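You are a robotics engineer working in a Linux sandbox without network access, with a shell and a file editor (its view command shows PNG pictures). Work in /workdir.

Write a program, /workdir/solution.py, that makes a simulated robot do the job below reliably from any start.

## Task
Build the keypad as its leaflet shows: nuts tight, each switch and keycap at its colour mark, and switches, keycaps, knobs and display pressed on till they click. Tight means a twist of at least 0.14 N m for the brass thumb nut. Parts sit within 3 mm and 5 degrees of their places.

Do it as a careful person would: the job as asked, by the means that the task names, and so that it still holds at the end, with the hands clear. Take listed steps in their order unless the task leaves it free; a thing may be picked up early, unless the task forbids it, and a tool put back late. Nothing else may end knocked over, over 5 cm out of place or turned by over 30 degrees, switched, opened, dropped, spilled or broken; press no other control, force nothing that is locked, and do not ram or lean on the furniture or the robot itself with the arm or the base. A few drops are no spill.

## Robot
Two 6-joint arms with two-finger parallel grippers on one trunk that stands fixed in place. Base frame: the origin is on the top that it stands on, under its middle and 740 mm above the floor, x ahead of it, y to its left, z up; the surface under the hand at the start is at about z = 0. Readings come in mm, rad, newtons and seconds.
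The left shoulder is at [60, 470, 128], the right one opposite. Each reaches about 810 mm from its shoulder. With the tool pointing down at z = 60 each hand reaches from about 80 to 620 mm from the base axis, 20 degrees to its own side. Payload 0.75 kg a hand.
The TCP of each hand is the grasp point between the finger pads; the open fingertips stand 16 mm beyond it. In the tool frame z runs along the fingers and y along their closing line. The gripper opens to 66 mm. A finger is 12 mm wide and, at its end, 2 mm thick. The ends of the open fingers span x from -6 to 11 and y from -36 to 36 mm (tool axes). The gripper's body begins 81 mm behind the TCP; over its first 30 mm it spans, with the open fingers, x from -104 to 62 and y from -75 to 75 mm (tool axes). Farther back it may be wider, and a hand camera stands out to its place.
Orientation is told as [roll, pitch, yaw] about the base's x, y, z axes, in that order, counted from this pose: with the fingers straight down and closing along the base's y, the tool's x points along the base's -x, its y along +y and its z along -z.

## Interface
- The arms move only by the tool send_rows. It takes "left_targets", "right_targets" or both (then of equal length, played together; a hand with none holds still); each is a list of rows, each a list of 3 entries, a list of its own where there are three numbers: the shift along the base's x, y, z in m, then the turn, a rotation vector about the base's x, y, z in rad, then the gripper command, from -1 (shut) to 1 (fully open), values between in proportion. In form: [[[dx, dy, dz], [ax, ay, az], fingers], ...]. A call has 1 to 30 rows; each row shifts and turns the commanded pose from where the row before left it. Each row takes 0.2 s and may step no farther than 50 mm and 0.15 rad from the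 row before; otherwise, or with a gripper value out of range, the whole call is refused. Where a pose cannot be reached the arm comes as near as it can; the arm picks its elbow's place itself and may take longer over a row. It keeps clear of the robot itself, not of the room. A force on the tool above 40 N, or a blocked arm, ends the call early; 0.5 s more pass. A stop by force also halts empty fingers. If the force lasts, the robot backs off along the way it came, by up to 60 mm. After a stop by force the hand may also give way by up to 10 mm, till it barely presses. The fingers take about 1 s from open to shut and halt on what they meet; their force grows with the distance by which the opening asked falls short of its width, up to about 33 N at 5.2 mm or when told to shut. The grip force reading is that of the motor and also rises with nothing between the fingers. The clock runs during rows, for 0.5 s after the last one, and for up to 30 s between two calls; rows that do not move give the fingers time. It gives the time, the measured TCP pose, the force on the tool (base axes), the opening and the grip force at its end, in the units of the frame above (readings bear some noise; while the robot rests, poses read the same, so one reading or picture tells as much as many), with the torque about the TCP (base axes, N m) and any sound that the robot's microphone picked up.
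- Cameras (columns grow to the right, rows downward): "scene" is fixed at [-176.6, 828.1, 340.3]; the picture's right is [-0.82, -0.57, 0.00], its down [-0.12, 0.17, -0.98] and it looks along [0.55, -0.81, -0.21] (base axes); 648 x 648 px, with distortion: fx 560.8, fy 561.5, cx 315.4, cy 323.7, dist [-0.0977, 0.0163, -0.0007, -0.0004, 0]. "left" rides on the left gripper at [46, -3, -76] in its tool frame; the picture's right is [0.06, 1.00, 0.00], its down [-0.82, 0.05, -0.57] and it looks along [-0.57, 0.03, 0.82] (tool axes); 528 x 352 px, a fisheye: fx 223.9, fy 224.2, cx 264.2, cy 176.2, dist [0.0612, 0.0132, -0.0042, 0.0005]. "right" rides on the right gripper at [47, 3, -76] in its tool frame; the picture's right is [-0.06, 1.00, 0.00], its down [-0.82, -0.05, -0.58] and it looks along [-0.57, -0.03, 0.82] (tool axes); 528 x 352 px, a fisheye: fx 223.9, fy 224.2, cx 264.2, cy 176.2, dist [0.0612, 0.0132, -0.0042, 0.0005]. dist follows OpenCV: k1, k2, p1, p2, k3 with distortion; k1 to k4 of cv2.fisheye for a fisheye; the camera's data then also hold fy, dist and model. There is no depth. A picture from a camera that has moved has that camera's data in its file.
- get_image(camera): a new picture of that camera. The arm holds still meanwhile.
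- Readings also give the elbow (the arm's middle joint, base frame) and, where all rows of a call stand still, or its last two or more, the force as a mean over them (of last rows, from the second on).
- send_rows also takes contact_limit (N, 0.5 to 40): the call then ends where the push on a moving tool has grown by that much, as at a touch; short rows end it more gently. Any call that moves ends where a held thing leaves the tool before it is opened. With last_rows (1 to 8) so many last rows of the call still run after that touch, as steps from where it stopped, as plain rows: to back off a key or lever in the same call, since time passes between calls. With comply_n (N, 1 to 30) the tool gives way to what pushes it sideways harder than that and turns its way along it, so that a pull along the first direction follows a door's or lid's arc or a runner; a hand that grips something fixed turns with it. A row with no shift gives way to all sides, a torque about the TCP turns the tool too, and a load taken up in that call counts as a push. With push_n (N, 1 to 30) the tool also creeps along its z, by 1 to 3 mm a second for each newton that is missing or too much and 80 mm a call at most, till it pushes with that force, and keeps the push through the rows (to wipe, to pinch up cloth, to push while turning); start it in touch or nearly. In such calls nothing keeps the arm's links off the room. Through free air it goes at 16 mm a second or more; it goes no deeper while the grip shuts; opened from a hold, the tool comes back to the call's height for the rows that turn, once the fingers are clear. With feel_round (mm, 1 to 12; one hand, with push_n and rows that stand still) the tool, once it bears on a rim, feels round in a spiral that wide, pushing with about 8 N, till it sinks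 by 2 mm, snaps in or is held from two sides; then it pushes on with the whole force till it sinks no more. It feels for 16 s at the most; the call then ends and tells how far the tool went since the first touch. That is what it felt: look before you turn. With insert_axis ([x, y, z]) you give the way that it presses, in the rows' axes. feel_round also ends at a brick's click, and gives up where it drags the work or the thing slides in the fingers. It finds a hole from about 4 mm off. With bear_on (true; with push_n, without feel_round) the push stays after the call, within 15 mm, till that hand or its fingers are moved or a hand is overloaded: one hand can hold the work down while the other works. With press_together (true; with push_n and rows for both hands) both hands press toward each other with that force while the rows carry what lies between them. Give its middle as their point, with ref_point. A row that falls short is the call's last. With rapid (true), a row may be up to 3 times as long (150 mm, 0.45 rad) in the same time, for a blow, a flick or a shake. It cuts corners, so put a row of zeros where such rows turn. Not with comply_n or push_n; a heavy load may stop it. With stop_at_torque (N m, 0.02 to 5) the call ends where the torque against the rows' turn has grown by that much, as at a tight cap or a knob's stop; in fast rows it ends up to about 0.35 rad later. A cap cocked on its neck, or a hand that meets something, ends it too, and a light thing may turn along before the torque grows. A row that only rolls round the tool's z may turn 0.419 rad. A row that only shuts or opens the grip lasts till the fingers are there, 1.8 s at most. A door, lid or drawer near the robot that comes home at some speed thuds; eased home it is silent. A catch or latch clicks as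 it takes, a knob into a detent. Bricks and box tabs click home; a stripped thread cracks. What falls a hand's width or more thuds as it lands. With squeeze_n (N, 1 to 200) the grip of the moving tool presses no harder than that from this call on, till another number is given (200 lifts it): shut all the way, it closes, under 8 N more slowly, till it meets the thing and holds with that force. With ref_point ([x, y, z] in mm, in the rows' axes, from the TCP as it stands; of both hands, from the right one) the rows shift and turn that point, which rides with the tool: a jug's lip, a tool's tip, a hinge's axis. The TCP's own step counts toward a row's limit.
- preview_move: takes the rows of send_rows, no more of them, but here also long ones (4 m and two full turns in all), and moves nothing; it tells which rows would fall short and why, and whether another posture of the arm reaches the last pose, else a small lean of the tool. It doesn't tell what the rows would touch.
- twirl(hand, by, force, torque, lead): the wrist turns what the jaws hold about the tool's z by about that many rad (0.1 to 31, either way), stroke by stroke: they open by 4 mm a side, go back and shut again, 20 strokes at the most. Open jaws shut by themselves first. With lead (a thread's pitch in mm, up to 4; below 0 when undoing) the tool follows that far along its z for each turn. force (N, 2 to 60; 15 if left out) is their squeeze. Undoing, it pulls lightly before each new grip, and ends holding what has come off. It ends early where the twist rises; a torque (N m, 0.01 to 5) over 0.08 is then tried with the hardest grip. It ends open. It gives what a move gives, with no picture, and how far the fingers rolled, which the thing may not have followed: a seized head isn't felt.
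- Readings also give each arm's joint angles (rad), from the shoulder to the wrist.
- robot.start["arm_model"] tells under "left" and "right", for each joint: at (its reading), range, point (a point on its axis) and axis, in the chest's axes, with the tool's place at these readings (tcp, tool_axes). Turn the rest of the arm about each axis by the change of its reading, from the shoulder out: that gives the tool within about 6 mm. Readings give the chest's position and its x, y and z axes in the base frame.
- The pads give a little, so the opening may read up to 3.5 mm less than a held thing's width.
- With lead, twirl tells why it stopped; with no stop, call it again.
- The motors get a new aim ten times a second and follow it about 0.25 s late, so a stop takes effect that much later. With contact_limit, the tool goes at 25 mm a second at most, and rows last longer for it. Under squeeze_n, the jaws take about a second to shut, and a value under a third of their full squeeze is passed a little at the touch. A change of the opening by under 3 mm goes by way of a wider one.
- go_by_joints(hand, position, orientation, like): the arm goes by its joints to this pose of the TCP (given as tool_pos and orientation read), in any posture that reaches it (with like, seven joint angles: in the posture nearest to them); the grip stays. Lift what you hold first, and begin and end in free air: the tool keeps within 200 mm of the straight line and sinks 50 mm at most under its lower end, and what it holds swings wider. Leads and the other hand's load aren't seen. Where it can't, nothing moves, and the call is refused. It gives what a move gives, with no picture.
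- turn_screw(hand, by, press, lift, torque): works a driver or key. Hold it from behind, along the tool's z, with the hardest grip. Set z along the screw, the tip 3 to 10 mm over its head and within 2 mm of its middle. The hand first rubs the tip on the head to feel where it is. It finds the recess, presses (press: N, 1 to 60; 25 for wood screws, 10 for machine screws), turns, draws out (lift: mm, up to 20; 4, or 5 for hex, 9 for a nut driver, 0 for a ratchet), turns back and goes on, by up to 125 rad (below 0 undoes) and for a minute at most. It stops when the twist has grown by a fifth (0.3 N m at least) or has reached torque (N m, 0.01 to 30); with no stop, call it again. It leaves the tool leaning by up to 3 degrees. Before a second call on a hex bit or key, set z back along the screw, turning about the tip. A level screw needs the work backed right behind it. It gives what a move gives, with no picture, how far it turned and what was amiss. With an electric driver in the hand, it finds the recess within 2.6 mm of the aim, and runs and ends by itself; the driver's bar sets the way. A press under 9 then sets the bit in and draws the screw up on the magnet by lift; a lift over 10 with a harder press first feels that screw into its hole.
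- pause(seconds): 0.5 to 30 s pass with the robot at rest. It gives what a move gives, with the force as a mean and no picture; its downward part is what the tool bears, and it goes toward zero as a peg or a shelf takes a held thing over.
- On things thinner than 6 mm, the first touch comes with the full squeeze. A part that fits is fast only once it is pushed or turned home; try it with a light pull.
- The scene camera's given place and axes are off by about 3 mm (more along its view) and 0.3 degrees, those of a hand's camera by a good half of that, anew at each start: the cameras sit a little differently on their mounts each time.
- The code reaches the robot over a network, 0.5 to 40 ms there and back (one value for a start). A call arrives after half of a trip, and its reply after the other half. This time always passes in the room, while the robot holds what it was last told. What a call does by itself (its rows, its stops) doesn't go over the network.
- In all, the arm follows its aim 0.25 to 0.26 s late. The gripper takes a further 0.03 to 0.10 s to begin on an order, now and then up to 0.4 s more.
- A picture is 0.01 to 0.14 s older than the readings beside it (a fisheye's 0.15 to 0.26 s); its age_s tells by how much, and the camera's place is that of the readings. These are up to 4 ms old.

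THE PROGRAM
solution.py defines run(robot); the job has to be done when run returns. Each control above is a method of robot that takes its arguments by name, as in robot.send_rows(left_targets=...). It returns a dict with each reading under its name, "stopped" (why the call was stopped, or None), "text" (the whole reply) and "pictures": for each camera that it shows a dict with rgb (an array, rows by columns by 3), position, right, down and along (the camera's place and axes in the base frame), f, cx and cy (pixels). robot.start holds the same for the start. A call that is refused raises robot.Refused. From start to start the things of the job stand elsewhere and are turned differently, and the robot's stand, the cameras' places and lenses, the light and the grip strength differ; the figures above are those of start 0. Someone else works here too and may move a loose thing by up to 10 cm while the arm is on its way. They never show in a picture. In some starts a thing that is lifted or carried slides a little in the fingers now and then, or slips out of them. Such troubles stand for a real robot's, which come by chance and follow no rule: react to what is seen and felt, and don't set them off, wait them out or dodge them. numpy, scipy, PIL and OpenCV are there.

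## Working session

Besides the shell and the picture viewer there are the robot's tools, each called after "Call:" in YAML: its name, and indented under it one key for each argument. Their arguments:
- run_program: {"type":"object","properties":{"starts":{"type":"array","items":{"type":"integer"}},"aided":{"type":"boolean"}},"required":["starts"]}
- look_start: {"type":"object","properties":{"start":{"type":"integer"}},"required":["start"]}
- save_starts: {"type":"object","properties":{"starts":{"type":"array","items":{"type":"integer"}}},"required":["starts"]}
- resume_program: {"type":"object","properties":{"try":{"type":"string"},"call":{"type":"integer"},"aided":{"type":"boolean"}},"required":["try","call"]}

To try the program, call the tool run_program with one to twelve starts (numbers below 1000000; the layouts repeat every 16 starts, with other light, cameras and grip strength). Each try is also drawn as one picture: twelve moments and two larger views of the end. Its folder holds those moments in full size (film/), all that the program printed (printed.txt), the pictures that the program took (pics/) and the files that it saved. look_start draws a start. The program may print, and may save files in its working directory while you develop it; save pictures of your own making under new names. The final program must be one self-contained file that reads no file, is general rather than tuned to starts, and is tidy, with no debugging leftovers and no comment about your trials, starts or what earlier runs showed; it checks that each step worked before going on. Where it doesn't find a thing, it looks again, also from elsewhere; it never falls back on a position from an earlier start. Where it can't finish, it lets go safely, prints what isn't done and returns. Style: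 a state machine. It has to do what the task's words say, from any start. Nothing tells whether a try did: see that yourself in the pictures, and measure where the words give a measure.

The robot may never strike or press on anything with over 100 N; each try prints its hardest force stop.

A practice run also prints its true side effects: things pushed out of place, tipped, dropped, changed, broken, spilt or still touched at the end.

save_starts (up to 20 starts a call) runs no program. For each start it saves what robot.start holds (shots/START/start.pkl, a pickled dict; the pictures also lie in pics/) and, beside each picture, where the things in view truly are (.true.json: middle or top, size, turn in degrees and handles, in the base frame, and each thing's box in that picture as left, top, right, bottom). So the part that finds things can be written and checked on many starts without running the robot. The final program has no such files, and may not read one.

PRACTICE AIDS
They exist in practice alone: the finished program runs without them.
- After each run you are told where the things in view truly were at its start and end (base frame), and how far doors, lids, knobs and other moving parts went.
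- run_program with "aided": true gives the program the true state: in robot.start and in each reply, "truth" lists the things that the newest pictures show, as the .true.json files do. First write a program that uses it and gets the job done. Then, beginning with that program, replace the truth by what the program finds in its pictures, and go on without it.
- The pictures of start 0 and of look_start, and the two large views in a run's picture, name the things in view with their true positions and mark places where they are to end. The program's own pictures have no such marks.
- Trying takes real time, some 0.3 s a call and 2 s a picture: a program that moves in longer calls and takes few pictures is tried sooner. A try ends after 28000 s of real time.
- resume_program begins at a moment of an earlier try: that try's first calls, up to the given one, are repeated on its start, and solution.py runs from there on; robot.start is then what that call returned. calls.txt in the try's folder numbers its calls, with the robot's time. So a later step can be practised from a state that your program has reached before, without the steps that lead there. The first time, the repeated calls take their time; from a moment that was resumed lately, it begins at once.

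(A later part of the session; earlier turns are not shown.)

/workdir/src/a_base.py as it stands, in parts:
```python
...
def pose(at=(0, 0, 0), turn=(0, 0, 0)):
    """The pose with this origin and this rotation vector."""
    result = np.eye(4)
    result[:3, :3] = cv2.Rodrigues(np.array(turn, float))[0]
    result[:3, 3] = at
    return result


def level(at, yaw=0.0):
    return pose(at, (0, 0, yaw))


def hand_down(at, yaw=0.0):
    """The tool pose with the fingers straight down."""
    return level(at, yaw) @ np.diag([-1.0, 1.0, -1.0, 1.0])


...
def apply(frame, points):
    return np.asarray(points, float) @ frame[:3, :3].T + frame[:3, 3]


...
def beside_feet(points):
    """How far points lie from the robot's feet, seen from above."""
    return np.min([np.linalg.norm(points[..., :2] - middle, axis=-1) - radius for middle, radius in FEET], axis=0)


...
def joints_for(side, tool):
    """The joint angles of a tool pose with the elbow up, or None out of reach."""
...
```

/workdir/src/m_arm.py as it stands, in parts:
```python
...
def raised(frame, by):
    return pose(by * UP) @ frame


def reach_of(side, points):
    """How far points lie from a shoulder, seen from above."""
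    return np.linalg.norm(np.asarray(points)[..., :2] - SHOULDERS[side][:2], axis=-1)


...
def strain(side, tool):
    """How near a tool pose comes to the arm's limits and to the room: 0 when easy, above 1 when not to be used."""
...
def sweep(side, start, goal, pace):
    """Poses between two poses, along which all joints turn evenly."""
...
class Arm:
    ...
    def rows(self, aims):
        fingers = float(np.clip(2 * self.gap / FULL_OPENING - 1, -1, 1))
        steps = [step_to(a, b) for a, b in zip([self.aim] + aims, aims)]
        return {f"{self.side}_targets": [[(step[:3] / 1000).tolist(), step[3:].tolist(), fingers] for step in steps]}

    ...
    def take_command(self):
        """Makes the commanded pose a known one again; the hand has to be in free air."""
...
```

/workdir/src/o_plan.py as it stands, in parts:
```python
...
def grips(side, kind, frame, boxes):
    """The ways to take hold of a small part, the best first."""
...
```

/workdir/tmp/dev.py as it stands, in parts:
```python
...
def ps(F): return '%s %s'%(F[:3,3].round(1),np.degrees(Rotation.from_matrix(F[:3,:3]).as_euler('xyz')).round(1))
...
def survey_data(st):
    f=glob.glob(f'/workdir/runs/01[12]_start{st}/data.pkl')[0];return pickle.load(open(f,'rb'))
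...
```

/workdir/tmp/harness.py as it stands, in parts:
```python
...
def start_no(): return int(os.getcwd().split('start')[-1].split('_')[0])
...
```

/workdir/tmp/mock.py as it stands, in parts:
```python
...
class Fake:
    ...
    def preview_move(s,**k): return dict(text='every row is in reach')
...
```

```bash
cd /workdir; sed -n 305,335p runs/029_start61/log.txt | cut -c1-260; grep -n "blue switch" runs/029_start61/log.txt | tail -8 | cut -c1-200; grep -n "inspect ('switch', 'blue')" runs/02[78]_start{13,29,45}/log.txt 2>/dev/null | cut -c1-220 | head
```

```text
  hover miss [-0.4  0.3  0.7  0.1 -0.1  0. ]
press_part brown switch #565 t=1112 cpu=133 wall=1785
  #571 send_rows  | heard: snap
    press lightly 7.6 0.9/1 2.2/1 4.1/1 5.4/1 7.7/4 8.8/8
  pressed 1 [0.3 0.1 1.6]
DONE brown switch failures 0
  awkward 0.00 goal None None
find_part blue switch #574 t=1122 cpu=133 wall=1801
  #575 preview_move  | every row is in reach
  inspect ('switch', 'blue') [ 155. -363.    8.] [577] {'swiblu': 0.99, 'capblu': 0.68} [ 154.8 -362.6    0. ] [0.  0.  2.5]
pick_part blue switch #577 t=1126 cpu=134 wall=1807
  #578 preview_move  | right hand would fall short: row 17, 18, 19, 20 (row 17: the arm would meet the robot's body; short by 6.0 mm and 0.0 rad; another posture of the arm reaches the last pose)
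  #579 preview_move  | right hand would fall short: row 12 (row 12: the arm would meet the robot's body; short by 12.0 mm and 0.0 rad; no clear posture reaches the last pose from here)
  #580 preview_move  | right hand would fall short: row 17, 18, 19, 20 (row 17: the arm would meet the robot's body; short by 5.0 mm and 0.0 rad; another posture of the arm reaches the last pose)
  #581 preview_move  | right hand would fall short: row 12, 13 (row 12: the arm would meet the robot's body; short by 11.0 mm and 0.0 rad; no clear posture reaches the last pose from here)
  #582 preview_move  | right hand would fall short: row 18 (row 18: the arm would meet the robot's body; short by 8.0 mm and 0.0 rad; no clear posture reaches the last pose from here; it does with the tool turned by [-0.262
  #583 preview_move  | right hand would fall short: row 13, 15, 16 (row 13: the arm would meet the robot's body; short by 14.0 mm and 0.0 rad; no clear posture reaches the last pose from here)
  #584 preview_move  | right hand would fall short: row 12 (row 12: the arm would meet the robot's body; short by 11.0 mm and 0.0 rad; no clear posture reaches the last pose from here; it does with the tool turned by [-0.45
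  #585 preview_move  | right hand would fall short: row 17, 18, 19, 20 (row 17: the arm would meet the robot's body; short by 4.0 mm and 0.0 rad; another posture of the arm reaches the last pose)
  #586 preview_move  | right hand would fall short: row 18, 19, 20, 21 (row 18: the arm would meet the robot's body; short by 6.0 mm and 0.0 rad; no clear posture reaches the last pose from here; it does with the tool turne
  #587 preview_move  | right hand would fall short: row 12, 13, 14, 15 (row 12: the arm would meet the robot's body; short by 12.0 mm and 0.0 rad; no clear posture reaches the last pose from here)
  #588 preview_move  | right hand would fall short: row 17, 18, 19, 20 (row 17: the arm would meet the robot's body; short by 6.0 mm and 0.0 rad; another posture of the arm reaches the last pose)
  #589 preview_move  | right hand would fall short: row 12 (row 12: the arm would meet the robot's body; short by 12.0 mm and 0.0 rad; no clear posture reaches the last pose from here)
  #590 preview_move  | right hand would fall short: row 17, 18, 19, 20 (row 17: the arm would meet the robot's body; short by 5.0 mm and 0.0 rad; another posture of the arm reaches the last pose)
  #591 preview_move  | right hand would fall short: row 12, 13 (row 12: the arm would meet the robot's body; short by 11.0 mm and 0.0 rad; no clear posture reaches the last pose from here)
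  #592 preview_move  | right hand would fall short: row 18 (row 18: the arm would meet the robot's body; short by 8.0 mm and 0.0 rad; no clear posture reaches the last pose from here; it does with the tool turned by [-0.262
  #593 preview_move  | right hand would fall short: row 17, 18, 19, 20 (row 17: the arm would meet the robot's body; short by 5.0 mm and 0.0 rad; no clear posture reaches the last pose from here; it does with the tool turne
TROUBLE there is no way to take hold of the blue switch 
trouble in pick_part: there is no way to take hold of the blue switch
recover blue switch #593 t=1126 cpu=135 wall=1816
  awkward 0.00 goal None None
501:trouble in pick_part: there is no way to take hold of the blue switch
502:recover blue switch #733 t=1162 cpu=146 wall=1919
504:find_part blue switch #734 t=1165 cpu=146 wall=1921
507:pick_part blue switch #737 t=1167 cpu=147 wall=1926
524:TROUBLE there is no way to take hold of the blue switch 
525:trouble in pick_part: there is no way to take hold of the blue switch
526:recover blue switch #753 t=1167 cpu=148 wall=1934
1025:not done: blue switch, blue cap, a part that popped out and did not click again
```

```bash
cd /workdir; cat src/n_survey.py; sed -n 150,262p src/f_find.py
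```

```text
# ---------------------------------------------------------------- looking over the bench

# Where each hand looks from, as x, y, z and yaw.
SURVEYS = {
    "left": [(400, 290, 150, 0), (290, 290, 150, 0), (300, 290, 90, 1.57), (380, 250, 90, 0.3), (400, 130, 150, 0),
             (330, 250, 100, -1.57), (330, 100, 150, -1.57), (280, 20, 130, -1.57), (200, 120, 150, -1.57),
             (250, 280, 100, -2.9), (250, 100, 130, -0.5), (300, 400, 150, 0)],
    "right": [(330, -430, 150, 0), (400, -300, 150, 0), (400, -150, 150, 0), (300, -30, 150, 0.6),
              (330, -60, 130, 1.57), (230, -60, 150, 1.57), (230, -170, 150, 1.57), (230, -300, 150, 1.57),
              (260, -420, 150, 1.57), (250, -330, 100, 2.9), (200, -170, 100, 2.9), (300, -250, 80, 1.57),
              (320, -220, 80, 0), (330, -300, 80, -1.57), (200, -250, 150, -1.57), (260, -480, 150, -1.57)]}
# The height at which each hand sees things of a strong colour, and how unsure that is.
COLOUR_HEIGHTS = {
    "left": {"pink": (22, 1), "orange": (25, 2), "green": (16, 8)},
    "right": {"red": (13, 3), "yellow": (13, 2), "green": (13, 3), "blue": (13, 3), "orange": (25, 2), "purple": (12, 3)}}
TOUCH_PLACES = np.array([(230, -340, 0), (410, -340, 0), (420, -60, 0), (230, -60, 0)])


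def look_from(arm, stops):
    """Takes a picture from each stop."""
    views = []
    for *at, yaw in stops:
        arm.go(hand_down(at, yaw), over=75)
        views.append(arm.look())
    return views


def align(arm, views, touches=()):
    align_views(arm.calibration, views, COLOUR_HEIGHTS[arm.side], touches)
    for view in views:
        view.refresh(arm.gains)


def calibrate(arm):
    """Looks over the arm's side of the bench and fits the calibration to the pictures, which it returns."""
    arm.gap = FULL_OPENING
    arm.take_command()
    views = look_from(arm, SURVEYS[arm.side])
    fit_mount(arm.calibration, views)
    arm.gains = white_balance(views)
    for view in views:
        view.refresh(arm.gains)
    align(arm, views)
    return views


def touch_mat(arm, spots):
    """Touches the mat with the shut fingers at each spot. Returns the joint angles of the touches that met it."""
    arm.gap, touches = 0, []
    for spot in spots:
        arm.arrive(grip_pose(spot + 20 * UP), over=70)
        touched = arm.feel_down(30, ease=0)
        log('  touch',spot.round(),touched,'%.1f'%(apply(arm.true_pose(),(FINGER_MIDDLE,0,FINGERTIP))[2]-MAT_TOP))  #dbg
        if touched and apply(arm.true_pose(), (FINGER_MIDDLE, 0, FINGERTIP))[2] < MAT_TOP + 8:
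            touches.append(joints_for(arm.side, arm.read_pose()))
    arm.rise(40)
    arm.gap = FULL_OPENING
    return touches


def park(arm):
    *at, yaw = SURVEYS[arm.side][-1]
    arm.go(hand_down(at, yaw), over=110)


def look_at(arm, at, height, earlier=()):
    """Takes a picture of this point from the easiest pose whose camera is well away from those of earlier views."""
    options = []
    for yaw, lean, back in product(np.arange(12) * np.pi / 6, (0, 0.25, 0.5), (0, 35, 70)):
        tool = grip_pose(at + height * UP, yaw, lean) @ pose((back, 0, 0))
        camera = apply(tool, arm.calibration.mount[:3, 3])
        cost = strain(arm.side, tool) + lean + back / 60 + 0.02 * np.linalg.norm(turn_of(tool @ inverse(arm.aim)))
        options.append((cost + shortfall([np.linalg.norm(camera - view.camera[:3, 3]) / 80 for view in earlier]) * 3, tool))
    for cost, tool in sorted(options, key=first)[:12]:
        if cost < 3 and arm.can_go(tool):
            arm.go(tool)
            return arm.look()
    raise Trouble(f"the {arm.side} hand cannot look at {at.round()}")
    """For each part that may stand here, a keycap also on its head: how alike it is, and its pose."""
    fits = {}
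    for kind, shape in SHAPES.items():
        score, frame = guesses(view, at, kind, floor, (0, 180) if kind == "cap" else (0,), around + 6 * (kind == "display"))[0]
        patches = patches_of([view], kind, frame)
        paint = score > 0.4 and paint_of(patches, kind, frame)
        if paint:
            frame = fit_shape(patches, (kind, paint), frame, (2, 2, 0, 0, 0, 0.15 * bool(shape.period)), (1, 0))
            fits[kind, paint] = max(score, likeness([view], kind, frame)) + 0.1 * (paint in ("grey", "white")), frame
    return fits


def lying_parts(views, at, floor, kind):
    """The same for one kind of part in any way that it can lie or lean, from two pictures."""
    fits = {}
    seeds = [seed for view in views for seed in guesses(view, at, kind, floor, SHAPES[kind].rests, 12)[:3]]
    for _, frame in seeds:
        patches = patches_of(views, kind, frame)
        paint = paint_of(patches, kind, frame)
        if paint:
            spreads = (4, 4, 4, 0.25, 0.25, 0.25 * bool(SHAPES[kind].period or tilt_of(frame)))
            frame = fit_shape(patches, (kind, paint), frame, spreads, (2, 2, 1, 1, 0, 0))
            pale = paint in ("grey", "white") and tilt_of(frame) < 1
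            paint, fit = paint_of(patches, kind, frame), (likeness(views, kind, frame) + 0.1 * pale, frame)
        if paint:
            fits[kind, paint] = max(fit, fits.get((kind, paint), fit), key=first)
    return fits


def knob_places(views, region):
    """The places that look like a knob, which hardly stands out from the mat but by its edges."""
    found = []
    for at in ground_grid(region[0], region[1], 15, 30.0).reshape(-1, 3):
        for view in clear_views(views, at, 1):
            score, frame = guesses(view, at, "knob", MAT_TOP, (0,), 18)[0]
            found += [(apply(frame, (0, 0, 4)), score)] if score > 0.45 else []
    return sorted(found, key=lambda entry: -entry[1])


class Sighting:
    """Something small that stands out from the ground, with the parts that it is like."""

    def __init__(self, at, clearness, fits, disturbed=False, floor=None):
        self.at, self.clearness = at, clearness
        self.disturbed = disturbed      # whether it may have fallen or been knocked
        self.floor = floor              # about how high it rests, if it lies on the keypad
        self.ruled_out, self.views = set(), []
        self.take(fits)

    def take(self, fits):
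        """Takes over these fits, each a likeness and a pose by its part, and the place of a convincing one."""
        self.fits = fits
        score, part = self.best()
        if score > 0.75:
            self.at = apply(fits[part][1], SHAPES[part[0]].middle)

    def best(self):
        return max(((score, part) for part, (score, _) in self.fits.items()), default=(0, None))

    def inspect(self, look, part):
        """Fits the parts to a close picture, and to a second one unless the first shows one standing upright."""
        self.views = [look([])]
        floors = [self.floor] if self.floor else floors_at(self.views[0], self.at)
        self.take(standing_parts(self.views[0], self.at, np.mean(floors), 14))
        if self.best()[0] < 0.82 or self.disturbed or self.floor or len(floors) > 1:
            self.views.append(look(self.views))
            fits = {}
            for kind in {kind for kind, paint in PARTS if paint == part[1]}:
                fits.update(lying_parts(self.views, self.at, np.mean(floors), kind))
            self.take({**{other: fit for other, fit in self.fits.items() if other[1] != part[1]}, **fits})

    def rating(self, part):
        """How likely this is the part. What is like no part may still be one that lies on its side."""
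        own = self.fits.get(part, (0,))[0]
        rival = max([score for other, (score, _) in self.fits.items() if other != part], default=0)
        same_paint = any(paint == part[1] for _, paint in self.fits)
        odd = 0.3 * min(self.clearness, 0.6) + 0.2 * same_paint + 0.2
        return max(own, odd) - 2 * max(rival - max(own, 0.75), 0) + 0.4 * (self.disturbed and own > 0)


def find_sightings(views, footprint, region):
    """The small things that lie in a region, outside the footprint of the case."""
    places, sightings = blobs(views, region), []
    for at, _ in knob_places(views, region):
        places += [(at, 0.1)] if all(np.linalg.norm((at - other)[:2]) > 10 for other, _ in places) else []
    for at, clearness in places:
        if beside_feet(at) > 12 and inside(footprint, at) < -6 and clear_views(views, at, 1):
            options = [standing_parts(view, at, np.mean(floors_at(view, at)), 8) for view in clear_views(views, at, 2)]
            fits = {part: fit for option in options for part, fit in option.items()
                    if fit[0] >= max(other.get(part, fit)[0] for other in options)}
            sightings.append(Sighting(at, clearness, fits))
    return distinct(sightings)


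def find_strays(views, case, part, mounted):
    """Sightings of a part that may have fallen onto the keypad; mounted are the places of parts that look like it."""
    kind, floor, sightings = part[0], case[2, 3] + 14, []
    for at in apply(case, ground_grid((-110, -22), (111, 23), 20, 22.0).reshape(-1, 3)):
        for view in clear_views(views, at, 1):
            score, frame = guesses(view, at, kind, floor, SHAPES[kind].rests, 12)[0]
            middle = apply(frame, SHAPES[kind].middle)
            if (score > SHOWN[kind] and paint_of(patches_of([view], kind, frame), kind, frame) == part[1]
                    and all(np.linalg.norm((middle - place)[:2]) > 10 for place in mounted)):
                sightings.append(Sighting(middle, 0.3, {part: (score, frame)}, score > 0.78, floor))
    return distinct(sightings)[:2]


def distinct(sightings):
    """One sighting for each place, the most convincing first."""
    kept = []
    for sighting in sorted(sightings, key=lambda entry: -entry.best()[0]):
        kept += [sighting] if all(np.linalg.norm((sighting.at - other.at)[:2]) > 14 for other in kept) else []
    return kept
```

```bash
cd /workdir; grep -n "preview" runs/029_start61/calls.txt | sed -n 1,4p | cut -c1-300; cat > tmp/g1.py <<'E'
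exec(open('/workdir/tmp/dev.py').read())
fr=level((154.8,-362.6,0),np.radians(2.5))
o=grips('right','switch',fr,[])
print(len(o))
for g in o[:40]:
    t=g.part@g.tool;j=joints_for('right',t)
    print('%.2f'%g.cost,g.direct,g.gap,ps(t@hand_down((0,0,0))),j.round(2),'strain %.2f'%strain('right',t),'body',(reach_of('right',apply(t,GRIPPER_BODY)).min()).round(),'wrist',reach_of('right',apply(t,(0,0,-200))).round(), 'up90 %.2f'%strain('right',raised(t,70)))
E
python3 tmp/g1.py; grep -h "preview_move" runs/02[789]*/log.txt | sed 's/.*| //' | sed 's/row [0-9, ]*//g; s/short by [0-9.]* mm and [0-9.]* rad//' | cut -c1-100 | sort | uniq -c | sort -rn | head
```

```text
226:226 433.7 s preview_move
457:457 880.5 s preview_move
460:460 885.0 s preview_move
464:464 896.1 s preview_move
64
1.67 False 30.6 [ 154.4 -353.    17.2] [ 0.  30.  92.5] [ 1.18 -0.02  2.51 -0.23  1.14 -0.29] strain 0.26 body 124.0 wrist 235.0 up90 0.00
1.68 False 30.6 [ 164.4 -362.2   17.2] [ 0.  30.   2.5] [ 0.5  -0.03  2.52  0.25  1.14  0.3 ] strain 0.26 body 124.0 wrist 233.0 up90 0.00
1.71 False 30.6 [ 154.3 -352.    18.9] [ 0.  30.  92.5] [ 1.18 -0.02  2.51 -0.23  1.15 -0.29] strain 0.16 body 125.0 wrist 236.0 up90 0.00
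1.71 False 30.6 [ 165.4 -362.1   18.9] [ 0.  30.   2.5] [ 0.5  -0.03  2.51  0.24  1.15  0.3 ] strain 0.16 body 124.0 wrist 234.0 up90 0.00
1.74 False 30.6 [ 154.5 -354.8   18.7] [ 0.  20.  92.5] [ 1.11 -0.17  2.6  -0.19  1.03 -0.38] strain 0.38 body 110.0 wrist 205.0 up90 0.42
1.75 False 30.6 [ 162.6 -362.3   18.7] [-0.  20.   2.5] [ 0.57 -0.17  2.6   0.2   1.02  0.4 ] strain 0.39 body 109.0 wrist 204.0 up90 0.39
1.81 False 30.6 [ 166.4 -362.1   20.6] [ 0.  30.   2.5] [ 0.5  -0.03  2.51  0.24  1.15  0.3 ] strain 0.08 body 125.0 wrist 235.0 up90 0.00
1.81 False 30.6 [ 154.3 -351.    20.6] [ 0.  30.  92.5] [ 1.18 -0.03  2.5  -0.23  1.16 -0.29] strain 0.08 body 126.0 wrist 237.0 up90 0.00
1.94 False 30.6 [ 154.4 -354.1   20.6] [ 0.  20.  92.5] [ 1.11 -0.17  2.59 -0.19  1.04 -0.38] strain 0.36 body 110.0 wrist 206.0 up90 0.40
1.95 False 30.6 [ 163.3 -362.2   20.6] [-0.  20.   2.5] [ 0.57 -0.18  2.6   0.2   1.03  0.4 ] strain 0.36 body 110.0 wrist 204.0 up90 0.36
2.07 False 22.6 [ 154.4 -353.    17.2] [ 0.  30.  92.5] [ 1.18 -0.02  2.51 -0.23  1.14 -0.29] strain 0.26 body 124.0 wrist 235.0 up90 0.00
2.08 False 22.6 [ 164.4 -362.2   17.2] [ 0.  30.   2.5] [ 0.5  -0.03  2.52  0.25  1.14  0.3 ] strain 0.26 body 124.0 wrist 233.0 up90 0.00
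2.11 False 22.6 [ 154.3 -352.    18.9] [ 0.  30.  92.5] [ 1.18 -0.02  2.51 -0.23  1.15 -0.29] strain 0.16 body 125.0 wrist 236.0 up90 0.00
2.11 False 22.6 [ 165.4 -362.1   18.9] [ 0.  30.   2.5] [ 0.5  -0.03  2.51  0.24  1.15  0.3 ] strain 0.16 body 124.0 wrist 234.0 up90 0.00
2.14 False 22.6 [ 154.5 -354.8   18.7] [ 0.  20.  92.5] [ 1.11 -0.17  2.6  -0.19  1.03 -0.38] strain 0.38 body 110.0 wrist 205.0 up90 0.42
2.14 False 30.6 [ 154.4 -353.4   22.5] [ 0.  20.  92.5] [ 1.11 -0.18  2.59 -0.19  1.05 -0.38] strain 0.33 body 111.0 wrist 206.0 up90 0.38
2.15 False 22.6 [ 162.6 -362.3   18.7] [-0.  20.   2.5] [ 0.57 -0.17  2.6   0.2   1.02  0.4 ] strain 0.39 body 109.0 wrist 204.0 up90 0.39
2.15 False 30.6 [ 164.  -362.2   22.5] [-0.  20.   2.5] [ 0.57 -0.18  2.59  0.2   1.04  0.4 ] strain 0.34 body 110.0 wrist 205.0 up90 0.34
2.21 False 22.6 [ 166.4 -362.1   20.6] [ 0.  30.   2.5] [ 0.5  -0.03  2.51  0.24  1.15  0.3 ] strain 0.08 body 125.0 wrist 235.0 up90 0.00
2.21 False 22.6 [ 154.3 -351.    20.6] [ 0.  30.  92.5] [ 1.18 -0.03  2.5  -0.23  1.16 -0.29] strain 0.08 body 126.0 wrist 237.0 up90 0.00
2.34 False 22.6 [ 154.4 -354.1   20.6] [ 0.  20.  92.5] [ 1.11 -0.17  2.59 -0.19  1.04 -0.38] strain 0.36 body 110.0 wrist 206.0 up90 0.40
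2.35 False 22.6 [ 163.3 -362.2   20.6] [-0.  20.   2.5] [ 0.57 -0.18  2.6   0.2   1.03  0.4 ] strain 0.36 body 110.0 wrist 204.0 up90 0.36
2.54 False 22.6 [ 154.4 -353.4   22.5] [ 0.  20.  92.5] [ 1.11 -0.18  2.59 -0.19  1.05 -0.38] strain 0.33 body 111.0 wrist 206.0 up90 0.38
2.55 False 22.6 [ 164.  -362.2   22.5] [-0.  20.   2.5] [ 0.57 -0.18  2.59  0.2   1.04  0.4 ] strain 0.34 body 110.0 wrist 205.0 up90 0.34
3.23 False 30.6 [ 160.5 -362.3   19.9] [ 0.  10.   2.5] [ 0.68 -0.31  2.68  0.13  0.92  0.55] strain 1.22 body 97.0 wrist 174.0 up90 1.22
3.35 False 30.6 [ 154.5 -356.9   19.9] [-0.  10.  92.5] [ 1.01 -0.31  2.68 -0.12  0.92 -0.52] strain 1.27 body 97.0 wrist 175.0 up90 2.00
3.45 False 30.6 [ 160.9 -362.3   21.9] [ 0.  10.   2.5] [ 0.68 -0.32  2.68  0.13  0.93  0.55] strain 1.20 body 98.0 wrist 174.0 up90 1.20
3.56 False 30.6 [ 154.5 -356.5   21.9] [-0.  10.  92.5] [ 1.01 -0.31  2.68 -0.12  0.93 -0.52] strain 1.25 body 97.0 wrist 175.0 up90 2.01
3.63 False 22.6 [ 160.5 -362.3   19.9] [ 0.  10.   2.5] [ 0.68 -0.31  2.68  0.13  0.92  0.55] strain 1.22 body 97.0 wrist 174.0 up90 1.22
3.66 False 30.6 [ 161.2 -362.3   23.8] [ 0.  10.   2.5] [ 0.68 -0.32  2.67  0.13  0.94  0.55] strain 1.18 body 98.0 wrist 174.0 up90 1.19
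3.75 False 22.6 [ 154.5 -356.9   19.9] [-0.  10.  92.5] [ 1.01 -0.31  2.68 -0.12  0.92 -0.52] strain 1.27 body 97.0 wrist 175.0 up90 2.00
3.77 False 30.6 [ 154.5 -356.2   23.8] [-0.  10.  92.5] [ 1.01 -0.32  2.67 -0.12  0.94 -0.52] strain 1.23 body 97.0 wrist 175.0 up90 2.02
3.85 False 22.6 [ 160.9 -362.3   21.9] [ 0.  10.   2.5] [ 0.68 -0.32  2.68  0.13  0.93  0.55] strain 1.20 body 98.0 wrist 174.0 up90 1.20
3.96 False 22.6 [ 154.5 -356.5   21.9] [-0.  10.  92.5] [ 1.01 -0.31  2.68 -0.12  0.93 -0.52] strain 1.25 body 97.0 wrist 175.0 up90 2.01
4.06 False 30.6 [ 160.6 -362.3   19.9] [   0.   -40.  -177.5] [ 0.46  0.09  2.45  0.28  1.26 -2.9 ] strain 1.36 body 110.0 wrist 256.0 up90 1.07
4.06 False 22.6 [ 161.2 -362.3   23.8] [ 0.  10.   2.5] [ 0.68 -0.32  2.67  0.13  0.94  0.55] strain 1.18 body 98.0 wrist 174.0 up90 1.19
4.13 False 30.6 [ 154.5 -356.8   19.9] [  0.  -40.  -87.5] [ 1.22  0.1   2.45 -0.26  1.27  2.91] strain 1.40 body 110.0 wrist 257.0 up90 1.12
4.17 False 22.6 [ 154.5 -356.2   23.8] [-0.  10.  92.5] [ 1.01 -0.32  2.67 -0.12  0.94 -0.52] strain 1.23 body 97.0 wrist 175.0 up90 2.02
4.20 False 30.6 [ 161.9 -362.3   21.4] [   0.   -40.  -177.5] [ 0.46  0.09  2.45  0.27  1.27 -2.9 ] strain 1.31 body 111.0 wrist 257.0 up90 1.03
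4.27 False 30.6 [ 154.5 -355.5   21.4] [  0.  -40.  -87.5] [ 1.22  0.09  2.44 -0.26  1.27  2.91] strain 1.35 body 111.0 wrist 259.0 up90 1.07
    255 every is in reach
    102 right hand would fall short: (: the arm would meet the robot's body; ; no clear posture reaches the 
     45 right hand would fall short: (: the arm would meet the robot's body; ; another posture of the arm re
```

```bash
cd /workdir; cat > tmp/g2.py <<'E'
exec(open('/workdir/tmp/dev.py').read())
for st in range(16):
    D=survey_data(st) if glob.glob(f'/workdir/runs/01[12]_start{st}/data.pkl') else None
    T={}
    for t in D['start']['truth']+sum([d['truth'] for d in D['data']],[]):
        T.setdefault(t['name']+str(int(t['centre'][1])//20 if 'nut' in t['name'] else ''),t)
    out=[]
    for n,t in T.items():
        c=np.array(t['centre'],float)
        if max(t['size'])<45 and (beside_feet(c)<110 or c[1]<-520 or reach_of('right',c)>500): out.append('%s %s r%.0f p%.0f'%(n,c.round().astype(int).tolist(),reach_of('right',c),np.hypot(*c[:2])))
    print(st,'; '.join(out))
E
python3 tmp/g2.py; cat solution.py
```

```text
0 red key switch [136, -331, 7] r158 p358; blue key switch [208, -363, 15] r183 p418
1 blue key switch [96, -301, 7] r173 p316; green key switch [99, -360, 7] r117 p373
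2 blue key switch [41, -315, 7] r156 p318; white keycap [215, -483, 5] r156 p529
3 blue key switch [253, -390, 15] r209 p465; green key switch [186, -335, 15] r185 p383
4 blue key switch [213, -400, 15] r168 p453; green key switch [185, -349, 8] r174 p395
5 blue key switch [221, -399, 15] r176 p456; green key switch [195, -350, 15] r181 p401
6 brass thumb nut-6 [440, -109, 15] r524 p453; blue key switch [236, -447, 7] r177 p505
7 brown key switch [99, -39, 7] r433 p106; blue key switch [227, -411, 15] r177 p470
8 brown key switch [157, -57, 7] r424 p167; blue key switch [206, -442, 7] r149 p488; green key switch [250, -389, 15] r207 p462
9 blue key switch [211, -421, 15] r159 p471; white keycap [402, -521, 5] r346 p658
10 blue key switch [218, -374, 15] r185 p433
11 brown key switch [100, -51, 7] r421 p112; blue key switch [175, -382, 7] r145 p420; green key switch [36, -263, 7] r208 p265; yellow key switch [39, -140, 7] r331 p145
12 blue key switch [232, -419, 15] r179 p479; green key switch [209, -337, 15] r200 p397
13 red key switch [169, -303, 8] r199 p347; blue key switch [148, -361, 7] r140 p390; green key switch [228, -371, 15] r195 p435; white keycap [205, -470, 5] r145 p513
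14 green key switch [122, -358, 7] r128 p378
15 brass thumb nut-6 [423, -120, 15] r504 p440; blue key switch [203, -411, 15] r155 p458; green key switch [205, -346, 15] r191 p402
exec(open('/workdir/tmp/harness.py').read())
CAP=3000
def run(robot):
    choose=Job.choose_step
    def choose_step(J):
        if J.robot.time>CAP or J.step.failures>8 if J.to_do else 0: J.left_undone+=J.to_do[:99 if J.robot.time>CAP else 1];J.to_do=J.to_do[99 if J.robot.time>CAP else 1:]
        return choose(J)
    Job.choose_step=choose_step
    dev_run(robot)
```

```bash
cd /workdir; cp solution.py tmp/wrap_full.py
cat > solution.py <<'E'
exec(open('/workdir/tmp/harness.py').read())
def run(robot):
    rng=np.random.default_rng(start_no());a=Arm(robot,'right');a.take_command();out=[];t0=time.time()
    while len(out)<330 and time.time()-t0<240:
        if rng.random()<.8:
            r,az=rng.uniform(110,190),rng.uniform(-.3,1.95);at=np.r_[60+r*np.cos(az),-470+r*np.sin(az),rng.choice([6,14])];away=np.array([np.cos(az),np.sin(az),0])*(300-r)
        else:
            r,az=rng.uniform(85,170),rng.uniform(-1.45,0);at=np.r_[r*np.cos(az),r*np.sin(az),6];away=np.array([np.cos(az),np.sin(az),0])*(250-r)
        yaw,lean,side=rng.uniform(-np.pi,np.pi),rng.uniform(-1,1)*(rng.random()<.75),rng.uniform(-.5,.5)*(rng.random()<.3)
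        T=hand_down(at,yaw)@pose(turn=(0,lean,0))@pose(turn=(side,0,0))@pose((-FINGER_MIDDLE,0,-FINGERTIP))
        j=joints_for('right',T)
        if j is None or abs(j[3])>1.6 or j[4]>2.1 or j[4]<.2 or abs(j[5])>2.95 or j[2]>2.95 or reach_of('right',apply(T,(0,0,-200)))<110: continue
        W=pose(away+100*UP)@T
        if joints_for('right',W) is None: continue
        a.gap=float(rng.choice([24,32,66]))
        pre=sweep('right',a.aim,W,400);pre=pre[::-max(1,len(pre)//5)][::-1]
        aims=pre+[raised(T,h) for h in (100,70,35,0)]
        try: r=robot.preview_move(**a.rows(aims))['text']
        except robot.Refused as e: r='REFUSED '+str(e)
        out.append(dict(T=T,gap=a.gap,n=len(pre),text=r,yaw=yaw,lean=lean,side=side,at=at))
    pickle.dump(out,open('prev.pkl','wb'));print(len(out))
E
```

```text
(no output)
```

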